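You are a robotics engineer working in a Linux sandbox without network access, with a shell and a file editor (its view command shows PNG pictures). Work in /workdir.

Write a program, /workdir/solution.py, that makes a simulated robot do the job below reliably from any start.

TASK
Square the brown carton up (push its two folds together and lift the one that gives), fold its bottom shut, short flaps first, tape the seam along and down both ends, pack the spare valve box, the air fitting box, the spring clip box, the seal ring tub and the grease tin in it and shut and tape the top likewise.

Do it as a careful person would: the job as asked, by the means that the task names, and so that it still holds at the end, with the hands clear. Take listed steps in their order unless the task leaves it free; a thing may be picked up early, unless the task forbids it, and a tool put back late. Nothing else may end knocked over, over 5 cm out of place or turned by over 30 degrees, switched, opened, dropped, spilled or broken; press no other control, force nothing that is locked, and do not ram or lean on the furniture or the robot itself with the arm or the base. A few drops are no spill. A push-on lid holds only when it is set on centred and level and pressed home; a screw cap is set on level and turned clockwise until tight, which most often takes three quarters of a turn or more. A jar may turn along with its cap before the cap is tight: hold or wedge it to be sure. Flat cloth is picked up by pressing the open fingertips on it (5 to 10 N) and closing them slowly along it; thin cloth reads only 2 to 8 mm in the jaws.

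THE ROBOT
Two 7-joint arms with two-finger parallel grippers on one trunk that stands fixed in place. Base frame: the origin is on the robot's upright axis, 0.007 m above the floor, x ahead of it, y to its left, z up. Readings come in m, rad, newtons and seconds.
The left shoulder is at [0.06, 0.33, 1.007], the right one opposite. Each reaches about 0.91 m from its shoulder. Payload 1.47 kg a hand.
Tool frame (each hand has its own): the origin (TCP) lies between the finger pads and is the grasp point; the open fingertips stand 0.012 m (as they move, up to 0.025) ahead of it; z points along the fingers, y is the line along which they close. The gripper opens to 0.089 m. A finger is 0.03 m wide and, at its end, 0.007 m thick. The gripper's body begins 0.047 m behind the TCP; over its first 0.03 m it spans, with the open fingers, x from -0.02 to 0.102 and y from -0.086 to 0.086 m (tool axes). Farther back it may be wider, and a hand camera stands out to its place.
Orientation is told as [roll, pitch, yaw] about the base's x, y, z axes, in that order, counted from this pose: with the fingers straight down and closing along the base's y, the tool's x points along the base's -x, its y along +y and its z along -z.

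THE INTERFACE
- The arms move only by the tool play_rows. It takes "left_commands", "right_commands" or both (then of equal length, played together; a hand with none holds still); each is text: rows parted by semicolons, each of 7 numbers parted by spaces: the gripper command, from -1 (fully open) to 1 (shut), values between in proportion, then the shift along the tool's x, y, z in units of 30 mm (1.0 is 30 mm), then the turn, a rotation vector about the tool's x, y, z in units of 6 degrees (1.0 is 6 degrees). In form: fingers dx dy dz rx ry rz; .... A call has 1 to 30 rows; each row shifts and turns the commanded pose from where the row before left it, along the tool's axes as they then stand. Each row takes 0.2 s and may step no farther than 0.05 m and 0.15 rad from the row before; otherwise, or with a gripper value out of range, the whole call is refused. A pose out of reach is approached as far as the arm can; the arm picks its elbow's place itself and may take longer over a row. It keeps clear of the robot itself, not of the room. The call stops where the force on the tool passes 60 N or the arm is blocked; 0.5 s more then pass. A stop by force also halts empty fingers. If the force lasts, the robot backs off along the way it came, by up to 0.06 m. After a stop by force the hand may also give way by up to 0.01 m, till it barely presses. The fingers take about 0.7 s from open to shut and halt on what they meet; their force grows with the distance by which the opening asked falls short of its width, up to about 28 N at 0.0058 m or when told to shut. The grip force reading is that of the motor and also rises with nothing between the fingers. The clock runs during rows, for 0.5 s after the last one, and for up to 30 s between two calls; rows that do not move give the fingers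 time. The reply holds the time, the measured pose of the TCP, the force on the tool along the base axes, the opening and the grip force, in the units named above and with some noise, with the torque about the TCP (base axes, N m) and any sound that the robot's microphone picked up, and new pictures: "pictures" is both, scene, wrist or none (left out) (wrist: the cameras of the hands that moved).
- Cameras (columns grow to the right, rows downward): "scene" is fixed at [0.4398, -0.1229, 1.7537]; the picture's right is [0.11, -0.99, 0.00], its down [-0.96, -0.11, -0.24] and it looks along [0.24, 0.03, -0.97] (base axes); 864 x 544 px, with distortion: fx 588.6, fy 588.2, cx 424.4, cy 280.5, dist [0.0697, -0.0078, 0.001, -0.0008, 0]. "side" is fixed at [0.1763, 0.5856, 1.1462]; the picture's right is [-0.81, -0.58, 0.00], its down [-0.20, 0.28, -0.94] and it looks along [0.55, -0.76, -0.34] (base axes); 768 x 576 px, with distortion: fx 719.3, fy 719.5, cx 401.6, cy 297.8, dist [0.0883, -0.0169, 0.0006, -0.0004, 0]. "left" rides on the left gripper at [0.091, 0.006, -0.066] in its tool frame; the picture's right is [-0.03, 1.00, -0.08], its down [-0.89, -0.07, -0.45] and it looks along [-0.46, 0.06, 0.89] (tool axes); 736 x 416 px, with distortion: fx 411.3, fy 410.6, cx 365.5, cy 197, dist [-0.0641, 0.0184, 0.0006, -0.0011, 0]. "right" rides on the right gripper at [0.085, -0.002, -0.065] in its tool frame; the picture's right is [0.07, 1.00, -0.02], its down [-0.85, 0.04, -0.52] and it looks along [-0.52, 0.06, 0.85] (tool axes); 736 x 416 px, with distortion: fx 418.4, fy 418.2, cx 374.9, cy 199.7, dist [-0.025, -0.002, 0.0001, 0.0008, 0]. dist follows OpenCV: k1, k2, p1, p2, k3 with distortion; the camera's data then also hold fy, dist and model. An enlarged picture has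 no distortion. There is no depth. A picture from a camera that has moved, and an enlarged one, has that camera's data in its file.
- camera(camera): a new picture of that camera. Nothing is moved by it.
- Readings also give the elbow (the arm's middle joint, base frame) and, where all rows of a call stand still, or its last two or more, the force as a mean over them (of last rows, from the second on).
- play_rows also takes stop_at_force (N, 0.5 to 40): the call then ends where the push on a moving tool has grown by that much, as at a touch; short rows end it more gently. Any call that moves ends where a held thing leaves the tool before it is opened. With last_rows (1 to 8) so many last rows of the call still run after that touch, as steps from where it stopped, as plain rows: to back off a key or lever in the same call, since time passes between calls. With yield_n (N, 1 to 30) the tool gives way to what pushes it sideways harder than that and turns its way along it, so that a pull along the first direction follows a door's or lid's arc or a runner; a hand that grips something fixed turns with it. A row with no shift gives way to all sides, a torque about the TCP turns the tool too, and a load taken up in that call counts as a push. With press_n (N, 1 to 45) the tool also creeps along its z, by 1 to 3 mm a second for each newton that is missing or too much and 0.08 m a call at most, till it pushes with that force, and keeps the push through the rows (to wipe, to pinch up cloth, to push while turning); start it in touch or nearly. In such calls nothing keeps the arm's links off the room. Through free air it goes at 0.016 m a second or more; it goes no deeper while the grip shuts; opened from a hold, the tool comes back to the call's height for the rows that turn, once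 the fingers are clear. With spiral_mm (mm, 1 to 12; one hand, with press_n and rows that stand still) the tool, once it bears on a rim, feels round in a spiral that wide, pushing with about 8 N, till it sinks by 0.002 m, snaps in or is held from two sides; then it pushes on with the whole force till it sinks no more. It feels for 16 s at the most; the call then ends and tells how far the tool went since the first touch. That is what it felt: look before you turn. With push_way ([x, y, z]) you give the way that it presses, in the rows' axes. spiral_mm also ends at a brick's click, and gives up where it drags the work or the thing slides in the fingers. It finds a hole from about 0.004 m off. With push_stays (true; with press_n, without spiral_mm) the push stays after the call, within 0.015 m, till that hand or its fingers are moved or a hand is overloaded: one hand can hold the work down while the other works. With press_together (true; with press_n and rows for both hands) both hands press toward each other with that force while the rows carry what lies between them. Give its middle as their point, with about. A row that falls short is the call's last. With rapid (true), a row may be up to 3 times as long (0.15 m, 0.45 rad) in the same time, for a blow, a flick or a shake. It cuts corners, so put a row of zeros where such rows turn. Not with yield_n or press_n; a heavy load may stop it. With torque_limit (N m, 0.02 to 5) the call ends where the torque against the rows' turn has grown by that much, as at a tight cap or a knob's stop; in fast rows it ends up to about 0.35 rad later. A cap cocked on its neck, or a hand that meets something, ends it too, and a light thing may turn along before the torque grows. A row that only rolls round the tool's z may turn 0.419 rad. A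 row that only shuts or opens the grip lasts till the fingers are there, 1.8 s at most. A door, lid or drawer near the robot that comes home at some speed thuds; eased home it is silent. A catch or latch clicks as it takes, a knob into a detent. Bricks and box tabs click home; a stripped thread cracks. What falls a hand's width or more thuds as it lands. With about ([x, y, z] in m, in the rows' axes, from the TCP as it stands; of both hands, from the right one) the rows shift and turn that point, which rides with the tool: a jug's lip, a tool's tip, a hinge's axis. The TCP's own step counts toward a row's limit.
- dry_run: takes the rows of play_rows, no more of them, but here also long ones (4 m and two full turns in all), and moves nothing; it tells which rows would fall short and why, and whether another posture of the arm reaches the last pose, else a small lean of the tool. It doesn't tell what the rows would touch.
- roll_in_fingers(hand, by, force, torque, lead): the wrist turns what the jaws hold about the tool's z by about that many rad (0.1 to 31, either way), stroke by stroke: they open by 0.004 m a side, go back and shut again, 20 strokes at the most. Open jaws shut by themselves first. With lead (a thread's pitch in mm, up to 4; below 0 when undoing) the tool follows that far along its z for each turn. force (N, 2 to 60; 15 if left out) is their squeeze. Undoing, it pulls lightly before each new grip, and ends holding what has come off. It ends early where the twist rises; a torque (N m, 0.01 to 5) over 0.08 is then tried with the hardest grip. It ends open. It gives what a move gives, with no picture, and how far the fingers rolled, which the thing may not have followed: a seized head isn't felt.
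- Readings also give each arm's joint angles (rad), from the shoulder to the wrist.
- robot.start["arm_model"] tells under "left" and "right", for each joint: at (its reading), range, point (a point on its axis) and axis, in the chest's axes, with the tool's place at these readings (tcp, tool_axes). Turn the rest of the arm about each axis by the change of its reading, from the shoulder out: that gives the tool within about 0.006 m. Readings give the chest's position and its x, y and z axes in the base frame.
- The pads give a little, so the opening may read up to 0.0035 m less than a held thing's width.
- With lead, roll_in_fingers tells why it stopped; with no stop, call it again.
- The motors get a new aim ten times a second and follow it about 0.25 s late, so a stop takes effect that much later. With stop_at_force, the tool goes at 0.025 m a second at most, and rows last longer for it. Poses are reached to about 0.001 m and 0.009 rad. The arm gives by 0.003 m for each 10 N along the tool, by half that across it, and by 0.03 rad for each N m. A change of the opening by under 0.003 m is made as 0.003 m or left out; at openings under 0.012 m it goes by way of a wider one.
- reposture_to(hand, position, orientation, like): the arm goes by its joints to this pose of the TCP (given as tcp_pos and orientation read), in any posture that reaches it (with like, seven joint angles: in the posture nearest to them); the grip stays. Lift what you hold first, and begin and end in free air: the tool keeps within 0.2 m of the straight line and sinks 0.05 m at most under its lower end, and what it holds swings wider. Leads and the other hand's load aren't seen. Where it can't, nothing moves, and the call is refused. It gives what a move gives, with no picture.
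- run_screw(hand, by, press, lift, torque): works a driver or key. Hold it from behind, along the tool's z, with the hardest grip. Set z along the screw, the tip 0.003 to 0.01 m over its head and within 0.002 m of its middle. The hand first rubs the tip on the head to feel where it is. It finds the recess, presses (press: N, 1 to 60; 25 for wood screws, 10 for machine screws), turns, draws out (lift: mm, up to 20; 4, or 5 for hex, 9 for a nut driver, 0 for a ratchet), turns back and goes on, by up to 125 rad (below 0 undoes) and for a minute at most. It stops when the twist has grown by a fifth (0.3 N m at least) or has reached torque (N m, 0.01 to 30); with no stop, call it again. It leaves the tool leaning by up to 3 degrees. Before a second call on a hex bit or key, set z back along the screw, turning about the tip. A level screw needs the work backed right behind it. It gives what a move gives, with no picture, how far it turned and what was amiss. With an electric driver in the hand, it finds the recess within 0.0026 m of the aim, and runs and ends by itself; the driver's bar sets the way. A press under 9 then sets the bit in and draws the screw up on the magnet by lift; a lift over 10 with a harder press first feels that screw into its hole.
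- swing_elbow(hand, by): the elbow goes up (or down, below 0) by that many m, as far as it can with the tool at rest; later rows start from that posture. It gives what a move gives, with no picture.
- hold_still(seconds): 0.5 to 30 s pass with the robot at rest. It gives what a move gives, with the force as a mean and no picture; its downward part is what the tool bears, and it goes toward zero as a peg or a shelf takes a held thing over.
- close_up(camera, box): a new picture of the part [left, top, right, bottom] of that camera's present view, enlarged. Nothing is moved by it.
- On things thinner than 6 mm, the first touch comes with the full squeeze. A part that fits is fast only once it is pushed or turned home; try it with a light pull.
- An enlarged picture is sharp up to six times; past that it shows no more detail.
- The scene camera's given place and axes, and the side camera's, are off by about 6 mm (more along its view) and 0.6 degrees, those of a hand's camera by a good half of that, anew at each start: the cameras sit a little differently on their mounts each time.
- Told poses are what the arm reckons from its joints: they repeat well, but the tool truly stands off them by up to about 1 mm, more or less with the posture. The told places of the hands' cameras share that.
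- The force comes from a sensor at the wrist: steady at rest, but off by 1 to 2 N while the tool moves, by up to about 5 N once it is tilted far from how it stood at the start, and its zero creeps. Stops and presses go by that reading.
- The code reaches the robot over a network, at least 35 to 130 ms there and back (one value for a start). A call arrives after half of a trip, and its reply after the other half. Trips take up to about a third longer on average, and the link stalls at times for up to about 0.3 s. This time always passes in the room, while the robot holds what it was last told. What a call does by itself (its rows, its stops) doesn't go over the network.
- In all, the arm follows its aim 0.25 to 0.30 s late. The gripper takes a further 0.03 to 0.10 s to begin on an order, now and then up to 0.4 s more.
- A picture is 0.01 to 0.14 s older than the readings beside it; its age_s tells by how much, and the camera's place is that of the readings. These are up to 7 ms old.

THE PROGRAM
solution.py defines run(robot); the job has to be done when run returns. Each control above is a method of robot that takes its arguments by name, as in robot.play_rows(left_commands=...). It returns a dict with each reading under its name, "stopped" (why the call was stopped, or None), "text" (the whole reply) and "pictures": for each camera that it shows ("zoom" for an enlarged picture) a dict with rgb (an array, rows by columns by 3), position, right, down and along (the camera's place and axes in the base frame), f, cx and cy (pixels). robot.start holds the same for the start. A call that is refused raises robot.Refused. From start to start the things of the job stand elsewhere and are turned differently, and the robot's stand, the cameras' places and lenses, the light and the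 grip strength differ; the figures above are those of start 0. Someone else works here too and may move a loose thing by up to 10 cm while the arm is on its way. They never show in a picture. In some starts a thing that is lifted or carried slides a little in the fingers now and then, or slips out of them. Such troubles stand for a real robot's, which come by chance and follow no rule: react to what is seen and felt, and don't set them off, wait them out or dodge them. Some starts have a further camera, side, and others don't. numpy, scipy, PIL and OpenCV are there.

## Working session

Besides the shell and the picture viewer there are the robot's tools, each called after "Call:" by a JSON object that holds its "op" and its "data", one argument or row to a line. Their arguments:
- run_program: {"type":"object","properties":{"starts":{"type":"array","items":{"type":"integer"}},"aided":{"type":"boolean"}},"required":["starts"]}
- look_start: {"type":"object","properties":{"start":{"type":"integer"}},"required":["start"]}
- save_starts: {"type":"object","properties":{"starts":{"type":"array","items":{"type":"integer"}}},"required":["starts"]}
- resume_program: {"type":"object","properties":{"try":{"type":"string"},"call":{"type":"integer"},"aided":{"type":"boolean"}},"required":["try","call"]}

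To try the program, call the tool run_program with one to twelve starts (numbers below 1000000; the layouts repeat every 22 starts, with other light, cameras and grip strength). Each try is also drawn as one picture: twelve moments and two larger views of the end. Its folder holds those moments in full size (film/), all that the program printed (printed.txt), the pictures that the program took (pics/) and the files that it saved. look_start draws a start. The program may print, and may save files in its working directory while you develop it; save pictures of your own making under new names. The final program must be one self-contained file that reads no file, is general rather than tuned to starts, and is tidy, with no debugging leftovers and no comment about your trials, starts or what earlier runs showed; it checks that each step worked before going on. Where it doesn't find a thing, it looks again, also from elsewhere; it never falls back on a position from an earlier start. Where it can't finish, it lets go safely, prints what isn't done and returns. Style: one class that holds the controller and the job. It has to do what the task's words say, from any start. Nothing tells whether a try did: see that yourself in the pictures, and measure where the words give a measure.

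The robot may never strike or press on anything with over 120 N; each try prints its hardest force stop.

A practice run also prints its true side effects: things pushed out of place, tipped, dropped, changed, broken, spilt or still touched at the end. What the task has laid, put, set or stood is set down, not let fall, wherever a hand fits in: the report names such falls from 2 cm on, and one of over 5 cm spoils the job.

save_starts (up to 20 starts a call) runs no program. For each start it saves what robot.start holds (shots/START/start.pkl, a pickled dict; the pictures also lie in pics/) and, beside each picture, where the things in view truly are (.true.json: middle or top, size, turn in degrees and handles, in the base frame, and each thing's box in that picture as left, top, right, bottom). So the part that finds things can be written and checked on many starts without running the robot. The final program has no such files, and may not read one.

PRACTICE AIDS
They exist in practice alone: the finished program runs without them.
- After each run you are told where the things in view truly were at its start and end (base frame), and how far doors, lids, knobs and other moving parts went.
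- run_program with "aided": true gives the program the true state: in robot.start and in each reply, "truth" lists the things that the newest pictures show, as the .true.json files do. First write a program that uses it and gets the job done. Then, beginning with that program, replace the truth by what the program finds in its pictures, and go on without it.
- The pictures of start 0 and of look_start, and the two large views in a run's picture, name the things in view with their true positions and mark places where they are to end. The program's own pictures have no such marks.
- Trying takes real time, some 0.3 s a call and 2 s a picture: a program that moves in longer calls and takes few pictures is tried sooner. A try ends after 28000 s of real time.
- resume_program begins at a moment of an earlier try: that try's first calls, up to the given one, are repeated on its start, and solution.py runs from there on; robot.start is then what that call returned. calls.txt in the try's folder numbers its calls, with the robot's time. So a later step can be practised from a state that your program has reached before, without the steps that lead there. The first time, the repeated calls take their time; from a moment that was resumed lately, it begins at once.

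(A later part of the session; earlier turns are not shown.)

View /workdir/v/a.png

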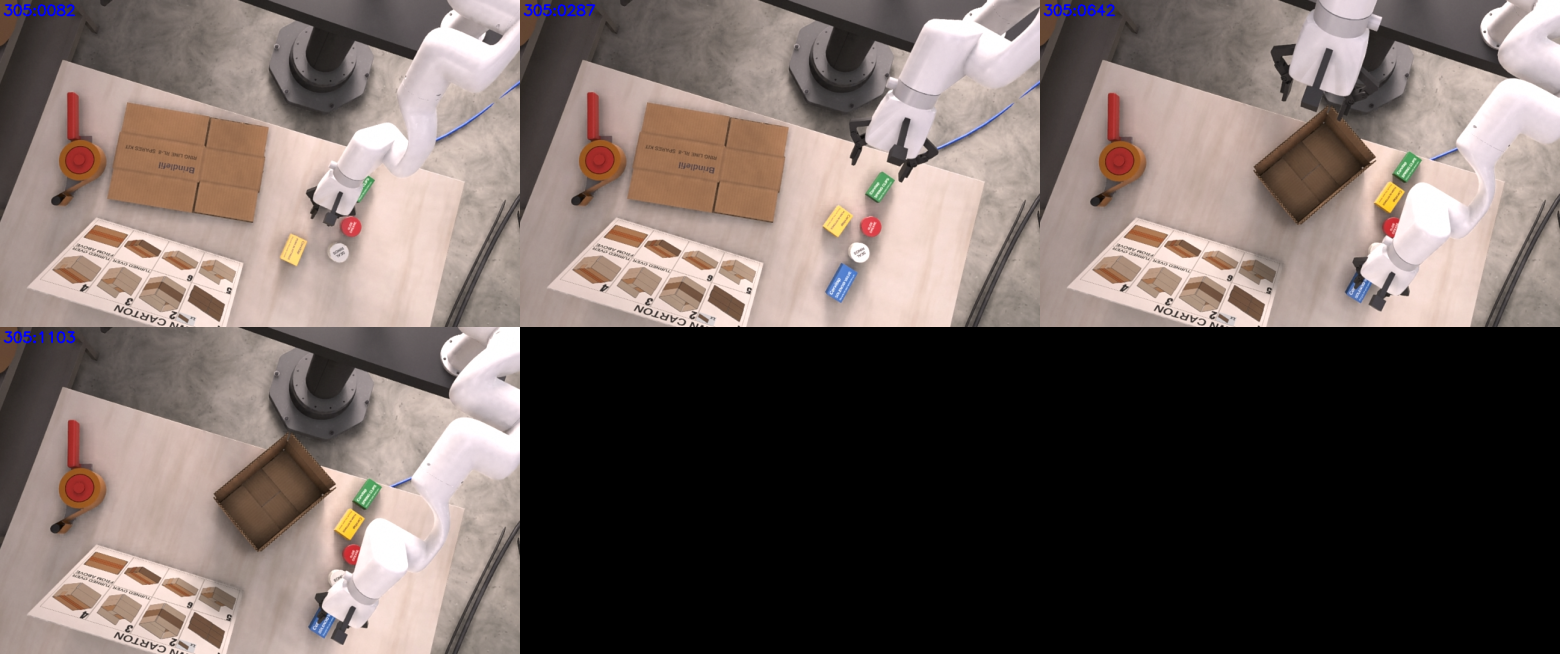

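```bash
cd /workdir && wc -l src/*.py
```

```text
   360 src/a_head.py
   234 src/b_ctl.py
   359 src/c_see.py
   999 src/d_job.py
     4 src/e_run.py
  1956 total
```

```bash
cd /workdir && sed -n 1,330p src/d_job.py
```

```text
    # ------------------------------------------------------------------------------------------ clearing the table

    def get_bearings(self):
        """Finds the table and what is on it, and picks the spot to work on."""
        for hand in HANDS:
            self.rest(hand)
        self.calibrate("right")
        pictures = self.calibrate("left")
        self.find_edges(pictures)
        self.look_at_sleeve()
        self.rest("right")
        self.look_for_items()
        self.feel_table()
        self.find_edges(pictures)
        self.look_for_gun()
        self.gun_home = self.gun
        normal, distance = self.edges[0]
        x = max(0.615, (distance + 0.07 * normal[1]) / normal[0] + 0.133)
        y = min(-0.05, 0.33 - np.sqrt(max(0.7 ** 2 - (x - 0.06) ** 2, 0)))
        self.spot = np.array([x, y, self.table])
        self.askew = np.interp(x, (0.645, 0.7), (150, 140))  # this keeps its far end within the tape gun's reach
        self.brink = (distance + 0.085) * normal + 0.56 * np.cross(normal, Z)

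    def feel_table(self):
        """Finds the table's height by touching it where it is bare."""
        things = [*self.items.values(), self.carton()]
        free = max((point for point in self.table_points(0.05) if self.within_reach("left", (point, tool(0, 8)))),
                   key=lambda point: min(distance_to(thing, point)[0] for thing in things))
        self.travel("left", touching(free + 0.12 * Z, Z, tool(self.bearing("left", free), 15)))
        self.fingers("left", 0)
        self.shift("left", -0.09 * Z, speed=0.08)
        if not self.shift("left", -0.07 * Z, stop_at_force=3):
            raise RuntimeError("the table was not felt")
        position, rotation = self.pose("left")
        self.table = (position + rotation @ [-0.0135, 0, TIP[2] - 0.002])[2] - 0.0025
        self.shift("left", 0.1 * Z)

    def table_points(self, margin):
        """A grid over the left part of the table."""
        points = np.array([(x, y, self.table) for x in np.arange(0.46, 0.9, 0.015)
                           for y in np.arange(-0.1, 0.5, 0.015)])
        return points[self.inside_table(points) > margin]

    def inside_table(self, points):
        return np.min([points @ normal - distance for normal, distance in self.edges], axis=0)

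    def carton(self):
        """The carton as it is while items are handled: flat at first, and later standing on the spot."""
        if self.middle == ON_SIDE:
            return block(self.at(-HALF_WIDTH, 0, 0), self.heading, (0.42, 0.275, 0.013))
        return self.standing_carton()

    def standing_carton(self):
        return block(self.spot, self.askew, (0.26, 0.19, 0.2))

    def others(self, name):
        """The other items and the carton."""
        return [item for other, item in self.items.items() if other != name] + [self.carton()]

    @staticmethod
    def grip_pose(item, heading, pitch, lead=0):
        point = item["foot"] + lead * level(heading) + (item["size"][2] - 0.008) * Z
        return placed(point, tool(heading, pitch), np.array([0, 0, 0.012]))

    @staticmethod
    def room_for_hand(pose, item, obstacles):
        points = hand_points(pose, item["size"][1] + 0.016)
        return min([distance_to(thing, points).min() for thing in obstacles], default=1)

    def plan_grip(self, item, obstacles, pitches, lead=0, least_room=0.002):
        """The heading and pitch from which the left hand takes an item best, or None."""
        bearing = self.bearing("left", item["foot"])
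        headings = bearing + np.arange(-90, 91, 15) if item["round"] else item["heading"] + np.array([0, 180])
        choices = []
        for heading, pitch in itertools.product(headings, pitches):
            pose = self.grip_pose(item, heading, pitch, lead)
            aside = abs(wrap(heading - bearing))
            if aside < 125 and self.within_reach("left", pose) and self.within_reach("left", shifted(pose, 0.1 * Z)):
                room = self.room_for_hand(pose, item, obstacles)
                if room > least_room:
                    choices.append((min(room, 0.015) - 3e-5 * (aside + abs(pitch)), heading, pitch))
        return max(choices)[1:] if choices else None

    def out_of_the_way(self, item, margin=0):
        """Whether an item is clear of the room that the carton and the hands at its ends take up."""
        x, y, _ = (outline_of(item) - self.spot).T
        return np.all(y > np.interp(x, [0.08, 0.2], [0.18, 0.14]) + margin)

    def ready_to_pack(self, name, items):
        """Whether an item is out of the carton's way and can be gripped as its slot asks."""
        item, kind = items[name], ITEMS[name]
        obstacles = [self.standing_carton()] + [items[other] for other in items if other != name]
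        return self.out_of_the_way(item) and bool(self.plan_grip(item, obstacles, [kind["pitch"]], kind["lead"]))

    def plan_parking(self, name, pitch, obstacles, choosy):
        """A place out of the way for an item, or None; if choosy, one where it is ready to pack and hinders none."""
        ready = [name] + [other for other in self.items if other != name and self.ready_to_pack(other, self.items)]
        points = self.table_points(0.035)
        points = points[(points[:, 1] > self.spot[1] + 0.18) & (distance_to(self.items[name], points) > 0)
                        & (np.min([distance_to(thing, points) for thing in obstacles], axis=0) > 0.03)]
        ranges = np.linalg.norm((points - self.arms["left"]["points"][0])[:, :2], axis=1)
        cost = np.abs(ranges - 0.66 - 0.004 * ITEMS[name]["pitch"]) + 0.3 * np.abs(points[:, 1] - 0.28)
        for room, aside in itertools.product((0.012, 0.004), (0, 30, -30, 60, -60, 90)):
            for point in points[np.argsort(cost)]:
                item = dict(self.items[name], foot=point, heading=self.bearing("left", point) + aside)
                outline, pose = outline_of(item), self.grip_pose(item, item["heading"], pitch)
                if not (self.within_reach("left", shifted(pose, 0.1 * Z + 0.008 * X))
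                        and self.inside_table(outline).min() > 0.008 + room and self.out_of_the_way(item, 0.008)
                        and min(distance_to(thing, outline).min() for thing in obstacles) > 0.01 + room
                        and self.room_for_hand(pose, item, obstacles) > room):
                    continue
                grown = dict(item, size=np.add(item["size"], (room, room, 0)), foot=point + 0.008 * X)
                if not choosy or all(self.ready_to_pack(other, {**self.items, name: grown}) for other in ready):
                    return item
        return None

    def plan_pull(self, item, obstacles):
        """The nearest place to which an item can be slid and where it can then be gripped, or None."""
        points, outline = self.table_points(0.07), outline_of(item)
        points = points[np.argsort(np.linalg.norm(points - item["foot"], axis=1))][4:]
        for gap, point in itertools.product((0.012, 0), points):
            path = np.vstack([outline + part * (point - item["foot"]) for part in np.linspace(0.1, 1, 10)])
            beyond = dict(item, foot=point + 0.025 * level(self.bearing("left", point)))
            if (all(distance_to(thing, path).min() > gap for thing in obstacles)
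                    and self.plan_grip(dict(item, foot=point), obstacles, (10, 25), least_room=0.01)
                    and self.plan_grip(beyond, [], (10, 25))):
                return point
        return None

    def make_room(self):
        """Puts aside the items that are in the carton's way or too far off to be gripped."""
        for _ in range(12):
            self.look_for_items()
            waiting = [name for name, item in self.items.items()
                       if not (self.out_of_the_way(item) and self.plan_grip(item, [], PITCHES))]
            if not waiting:
                return
            self.rearrange(waiting)
        raise RuntimeError("the items could not be put aside")

    def rearrange(self, names):
        """Parks one of these items. If none can be gripped, it slides one clear, or else clears a lane for that."""
        names = sorted(names, key=lambda name: self.items[name]["foot"][0])
        if any(map(self.put_aside, names)):
            return
        for name in names:
            point = self.plan_pull(self.items[name], self.others(name))
            if point is not None:
                self.pull(name, point)
                return
        for name in names:
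            foot, point = self.items[name]["foot"], self.plan_pull(self.items[name], [self.carton()])
            if point is None:
                continue
            way = point - foot
            lane = block(foot + way / 2, heading_of(way), (np.linalg.norm(way) + 0.14, 0.14, 0.005))
            gaps = {other: distance_to(lane, outline_of(item)).min()
                    for other, item in self.items.items() if other != name}
            if any(self.put_aside(other, lane) for other in sorted(gaps, key=gaps.get)):
                return
        raise RuntimeError("these cannot be reached or put aside: " + ", ".join(names))

    def put_aside(self, name, *keep_free):
        """Moves an item to a parking place; returns whether there is a way to do that."""
        obstacles = [*self.others(name), *keep_free]
        for choosy, room, pitch in itertools.product((True, False), (0.01, 0.002), PITCHES):
            grip = self.plan_grip(self.items[name], obstacles, [pitch], least_room=room)
            parked = grip and self.plan_parking(name, pitch, obstacles, choosy)
            if parked:
                if self.pick(name, *grip):
                    self.park(name, parked, pitch)
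                return True
        return False

    def pull(self, name, point):
        """Slides an item to a point with one hand or, if that gets no hold on it, nearer with both.

        Once the carton stands, it bars the right hand's way.
        """
        foot, bars = self.items[name]["foot"], [] if self.middle == ON_SIDE else [self.standing_carton()]
        hand = "left" if foot[1] > 0 or bars else "right"
        if not self.look_closely(hand, name, self.grip_pose(self.items[name], self.bearing(hand, foot), 45, -0.03)):
            return
        item, behind = self.items[name], np.arange(0, 0.07, 0.002)
        way = point - item["foot"]
        to_edge = behind[distance_to(item, item["foot"] - np.outer(behind, unit(way))) < 0.003].max()
        pose = self.hooking(hand, item["foot"] + min(item["size"]) * Z, to_edge, way, *bars)
        if self.overreach(hand, pose) < STRETCH:
            self.drag(hand, pose, way, press=7)
        self.rest(hand)
        self.look_for_items()
        if np.linalg.norm(self.items[name]["foot"] - item["foot"]) < 0.015 and not bars:
            self.draw_in(self.items[name])

    def draw_in(self, item):
        """Slides an item nearer between the fingertips of both hands, which need not get behind it for that."""
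        def hands(x, gap, back=0, lift=0):
            outline, z = outline_of(item), self.table + 0.027 + lift
            ys = outline[np.abs(outline[:, 0] - x) < 0.006, 1]
            return [touching(np.array([x - back, y + side * gap, z]), side * Y, tool(-28 * side, 58))
                    for side, y in ((1, ys.max()), (-1, ys.min()))]

        x = min(item["foot"][0] - np.arange(0, 0.022, 0.003),
                key=lambda x: max(STRETCH - 0.002, *map(self.overreach, HANDS, hands(x, -0.004))))
        for hand, pose in zip(HANDS, hands(x, 0.04, 0.03, 0.1)):
            self.travel(hand, pose)
            self.fingers(hand, 0)
        self.move_pairs([hands(x, 0.025, 0, 0.05)], speed=0.07)
        self.move_pairs([hands(x, 0.025, 0, 0.005)], stop_at_force=4)
        if max(self.pose(hand)[0][2] for hand in HANDS) < hands(x, 0, 0, 0.016)[0][0][2]:
            self.move_pairs([hands(x, 0.02), hands(x, -0.005), hands(x, -0.005, 0.06), hands(x, 0.025, 0.06)],
                            speed=0.04)
        self.move_pairs([hands(x, 0.04, 0.06, 0.1)])
        self.rest("right")
        self.look_at_sleeve()
        self.rest("right")

    def pick(self, name, heading, pitch, lead=0):
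        """Lifts an item with the left hand, unless it is no longer where it was; returns whether it did."""
        if not self.look_closely("left", name, self.grip_pose(self.items[name], heading, pitch)):
            return False
        item = self.items[name]
        if not item["round"]:
            heading += wrap(2 * (item["heading"] - heading)) / 2
        pose = self.grip_pose(item, heading, pitch, lead)
        self.opening["left"] = max(item["size"][1:]) + 0.016
        self.move(left=[shifted(pose, 0.055 * Z), shifted(pose, 0.032 * Z)], speed=0.12)
        if self.move(left=pose, stop_at_force=5):
            raise RuntimeError(f"the fingers do not get round the {name}")
        self.grip(item)
        self.move(left=shifted(pose, 0.07 * Z), speed=0.12)
        return True

    def grip(self, item):
        """Closes the left fingers on an item; on a box no harder than it takes, since its card would crush.

        A box may lie on either of its long faces, so its larger width is tried first.
        """
        widths = [item["size"][1]] if item["round"] else sorted(item["size"][1:], reverse=True)
        squeezes = [widths[0] - 0.02] if item["round"] else (0.0026, 0.0038, 0.005, 0.0062)
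        for width, squeeze in itertools.product(widths, squeezes):
            self.fingers("left", width - squeeze)
            if self.now["left_finger_force"] > 5.5:
                self.holding["left"] = True
                item["size"][1:] = self.now["left_opening"] + 0.001, item["size"][1:].sum() - width
                return
            self.fingers("left", width + 0.004)
        raise RuntimeError("an item was not felt between the fingers")

    def set_down(self, item, pose, dodge):
        """Lowers the held item to a pose and lets go; if it meets something on the way, it dodges by a vector.

        Where dodging does not help, the item only hangs askew in the fingers, and goes to its own place after all.
        """
        dodged = 0
        for dodges in (0, 1, 2, 0):
            if dodges != dodged:
                self.shift("left", 0.006 * Z, (dodges - dodged) * dodge, speed=0.04)
                dodged = dodges
            self.move(left=shifted(pose, dodges * dodge - 0.008 * Z), stop_at_force=3)
            if self.pose("left")[0][2] - pose[0][2] < 0.014:
                break
        self.holding["left"] = False
        self.fingers("left", item["size"][1] + 0.007)

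    def park(self, name, parked, pitch):
        parked["size"] = self.items[name]["size"]
        pose = self.grip_pose(parked, parked["heading"], pitch)
        self.move(left=[self.halfway(shifted(pose, 0.07 * Z)), shifted(pose, 0.07 * Z), shifted(pose, 0.03 * Z)])
        self.set_down(parked, pose, -0.025 * Y)
        self.shift("left", 0.1 * Z)
        self.items[name] = parked

    def halfway(self, pose):
        """A pose halfway to another, by which the left hand turns the way that its wrist allows."""
        position, rotation = self.aim["left"]
        bearing = self.bearing("left", position)
        here, there = (wrap(heading_of(axes[:, 0]) - bearing) for axes in (rotation, pose[1]))
        return (position + pose[0]) / 2, turn(Z, (there - here) / 2) @ rotation

    # --------------------------------------------------------------------------------------------- squaring it up

    def at(self, along, across, height):
        """A point by the carton: along its length toward the left, across it away from the robot, over the table."""
        return self.foot + along * level(self.heading) + across * level(self.heading - 90) + height * Z

    def square_up(self):
        for _ in range(9):
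            angle = self.look_at_sleeve()
            if angle > 81:
                return
            if angle > 14:
                self.set_creases()
            else:
                self.open_sleeve()
        raise RuntimeError("the carton does not stay square")

    def at_folds(self, angle, force, across=(0, 0)):
        """The poses in which the hands push on the sleeve's two folds with a force, while it is open by an angle."""
        edge, give, climb = np.array([-0.015, 0, 0.0215]), force / STIFFNESS, np.interp(angle, [55, 90], [0, 0.06])
        left = self.at(HALF_LENGTH + 0.002 - give - climb * cos(angle), across[0], 0.001 + climb * sin(angle))
        right = self.at(give - HALF_LENGTH - 0.003 - 2 * HALF_WIDTH * cos(angle), across[1],
                        2 * HALF_WIDTH * sin(angle) - 0.005 - angle / 15000)
        return (placed(left, tool(self.heading, -np.clip(angle - 60, 0, 35)), edge),
                placed(right, tool(self.heading - 180), edge))

    def room_by_gun(self, pose, opening):
        """How far the right hand keeps from the gun in a pose."""
        origin, axes = self.gun
        points = np.vstack([hand_points(pose, opening), hand_points(pose, 0.4 * opening)])
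        parts = [block(origin + axes @ [x, y, 0], heading_of(axes[:, 0]), (length, width, 0.04), length == width)
                 for x, y, length, width in GUN_PARTS]
        return min(distance_to(part, points).min() for part in parts)

    def plan_clasp(self):
        """How far off its middle each hand reaches its fold of the flat carton and keeps clear of the gun, or None."""
        choices = []
        for across in itertools.product((0, -0.04, 0.04, -0.07, 0.07, -0.1, 0.1), repeat=2):
            poses = self.at_folds(2, -16, across)
            room = self.room_by_gun(poses[1], 0.055)
            if np.ptp(across) < 0.15 and room > 0.003 and all(map(self.within_reach, HANDS, poses)):
                choices.append((min(room, 0.009) - 0.001 * (np.abs(across).sum() + 2 * np.ptp(across)), across))
        return max(choices)[1] if choices else None

    def nudge_sleeve(self):
        """Slides the flat carton away from the gun: by its right fold if the shut fingers fit in, else by its face."""
        fold = -HALF_LENGTH - 2 * HALF_WIDTH
        places = [(fold - 0.015, across) for across in sorted(np.linspace(-0.12, 0.12, 13), key=abs)]
        choices = [*itertools.product((0.012, 0.003), places), (0, (fold + 0.12, 0))]
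```

```bash
cd /workdir && sed -n 850,999p src/d_job.py
```

```text
    def tidy_gun(self):
        """Puts the gun back if it is not where it belongs."""
        self.look_for_gun()
        (origin, axes), (home, home_axes) = self.gun, self.place_for_gun()
        if (np.linalg.norm(origin - home + (axes - home_axes) @ GUN_MIDDLE) > 0.02
                or abs(wrap(heading_of(axes[:, 0]) - heading_of(home_axes[:, 0]))) > 10):
            self.take_gun()
            self.put_gun_back()

    # --------------------------------------------------------------------------------------------------- packing

    def pack(self):
        """Packs the items that are left, while the right hand backs the carton."""
        for name in ITEMS:
            if name not in self.packed:
                self.look_for_items()
                self.pack_item(name)
        self.leave_carton()
        self.look_at_carton(shut=False)

    def pack_item(self, name):
        kind = ITEMS[name]
        for _ in range(8):
            grip = self.plan_grip(self.items[name], self.others(name), [kind["pitch"]], kind["lead"], 0)
            if not grip:
                self.leave_carton()
                self.rearrange([name])
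                continue
            self.back_up_carton()
            if self.pick(name, *grip, kind["lead"]):
                self.put_in(name)
                return
        raise RuntimeError(f"the {name} could not be packed")

    def backing_pose(self):
        """The pose in which the right fingertips lie against the carton's near long wall."""
        point = self.at(0, -HALF_WIDTH - BOARD - 0.001, 0.08)
        return placed(point, tool(self.heading - 90, 60), np.array([0.0145, 0, 0.012]))

    def backs_carton(self):
        return np.linalg.norm(self.aim["right"][0] - self.backing_pose()[0]) < 0.02

    def back_up_carton(self):
        """Sets the right hand against the carton, so that it cannot be pushed that way."""
        away, pose = level(self.heading - 90), self.backing_pose()
        if not self.backs_carton():
            self.travel("right", shifted(pose, 0.17 * Z - 0.06 * away))
            self.opening["right"] = OPEN
            self.move(right=shifted(pose, -0.03 * away))
        self.move(right=pose, speed=0.04)

    def leave_carton(self):
        if self.backs_carton():
            self.shift("right", -0.06 * level(self.heading - 90), 0.17 * Z)

    def put_in(self, name):
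        """Carries the held item over the flaps, lowers it into the middle of the carton and on into its slot."""
        kind, far = ITEMS[name], self.heading - 180
        item = dict(self.items[name], foot=self.at(*kind["slot"], 2 * BOARD))
        slot = self.grip_pose(item, far + kind["turn"], kind["pitch"], kind["lead"])
        gate = (self.at(0, 0, 0.275), tool(far, 18))
        way_in = [shifted(gate, -0.08 * Z), shifted(slot, (0.052 if kind["round"] else 0.065) * Z)]
        position, rotation = self.aim["left"]
        self.move(left=(position * [0.9, 1, 0] + gate[0][2] * Z, tool(heading_of(rotation[:, 0]), 18)))
        try:
            self.move(left=[self.halfway(gate), gate])
            self.move(left=way_in, speed=0.1)
            self.set_down(item, slot, 0.011 * level(self.heading - 90))
        finally:  # an item that slips out over the opening is in the carton too
            over_opening = distance_to(self.standing_carton(), self.pose("left")[0] * [1, 1, 0])[0] < -0.02
            if over_opening and not self.holding["left"]:
                self.packed.append(name)
                del self.items[name]
        self.shift("left", 0.045 * Z, speed=0.08)
        if kind["sweep"]:
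            self.sweep(item, *kind["sweep"])
        self.move(left=way_in[::-1] + [gate], speed=0.12)

    def sweep(self, item, along, pitch):
        """Pushes a box over to the near long wall; the fingers rise as they go, so that they do not wedge it."""
        _, width, height = item["size"]

        def finger(across, lift, roll):
            point = self.at(along, across, height + lift + 0.0155 * sin(pitch))
            return placed(point, tool(self.heading - 180, pitch, roll))

        self.fingers("left", 0)
        start, end = width / 2 + 0.015, width + 0.01 - HALF_WIDTH
        self.move(left=finger(start, 0.022, 11), speed=0.08)
        self.move(left=[finger(start, -0.008, 11), finger(start - 0.008, -0.008, 4), finger(end, -0.002, -8)],
                  stop_at_force=7)
        self.move(left=[finger(end + 0.01, 0.002, -8), finger(0, 0.025, 0)], speed=0.08)

    # --------------------------------------------------------------------------------------------------- the job

    def steps(self):
        """The steps of the job, each with how often it may be begun."""
        return [("find the things", self.get_bearings, 2),
                ("make room", self.make_room, 6),
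                ("square the carton up", self.stand_bottom_up, 4),
                ("fold the bottom shut", self.fold_shut, 3),
                ("tape the bottom", self.tape_seam, 6),
                ("stand it upright", self.stand_upright, 3),
                ("pack the items", self.pack, 8),
                ("fold the top shut", self.fold_shut, 3),
                ("tape the top", self.tape_seam, 6),
                ("put the tape gun back", self.tidy_gun, 3)]

    def persist(self, step, tries):
        """Does a step; where that fails, the hands let go, and it is begun anew."""
        for tried in range(tries):
            try:
                if tried:
                    self.let_go("right")
                    if not self.seam_held:
                        self.let_go("left")
                step()
                return
            except RuntimeError:
                if tried == tries - 1:
                    raise

    def let_go(self, hand):
        """Sets down what a hand holds, and takes the hand up and away."""
        if hand == "left" and self.holding[hand]:
            self.shift(hand, (self.table - self.aim[hand][0][2]) * Z, stop_at_force=3)
            self.holding[hand] = False
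            self.fingers(hand, self.now["left_opening"] + 0.012)
        rises = np.arange(0, self.table + 0.34 - self.aim[hand][0][2], 0.02)
        above = [shifted(self.aim[hand], rise * Z) for rise in rises]
        self.move(**{hand: [pose for pose in above if self.within_reach(hand, pose)][-1:]}, speed=0.12)
        if self.holding[hand]:
            self.move(right=self.reachable(hand, shifted(self.aim[hand], 0.08 * Z - 0.03 * X)))
            self.put_gun_back()
        self.rest(hand)

    def do_job(self):
        steps = self.steps()
        for done, (_, step, tries) in enumerate(steps):
            try:
                self.persist(step, tries)
            except (RuntimeError, self.robot.Refused) as error:
                print(f"Stopped: {error}. Not done:", "; ".join(name for name, *_ in steps[done:]))
                break
        for hand in HANDS[::-1]:
            try:
                self.let_go(hand)
            except (RuntimeError, self.robot.Refused) as error:
                print(f"The {hand} hand is not clear: {error}.")
```

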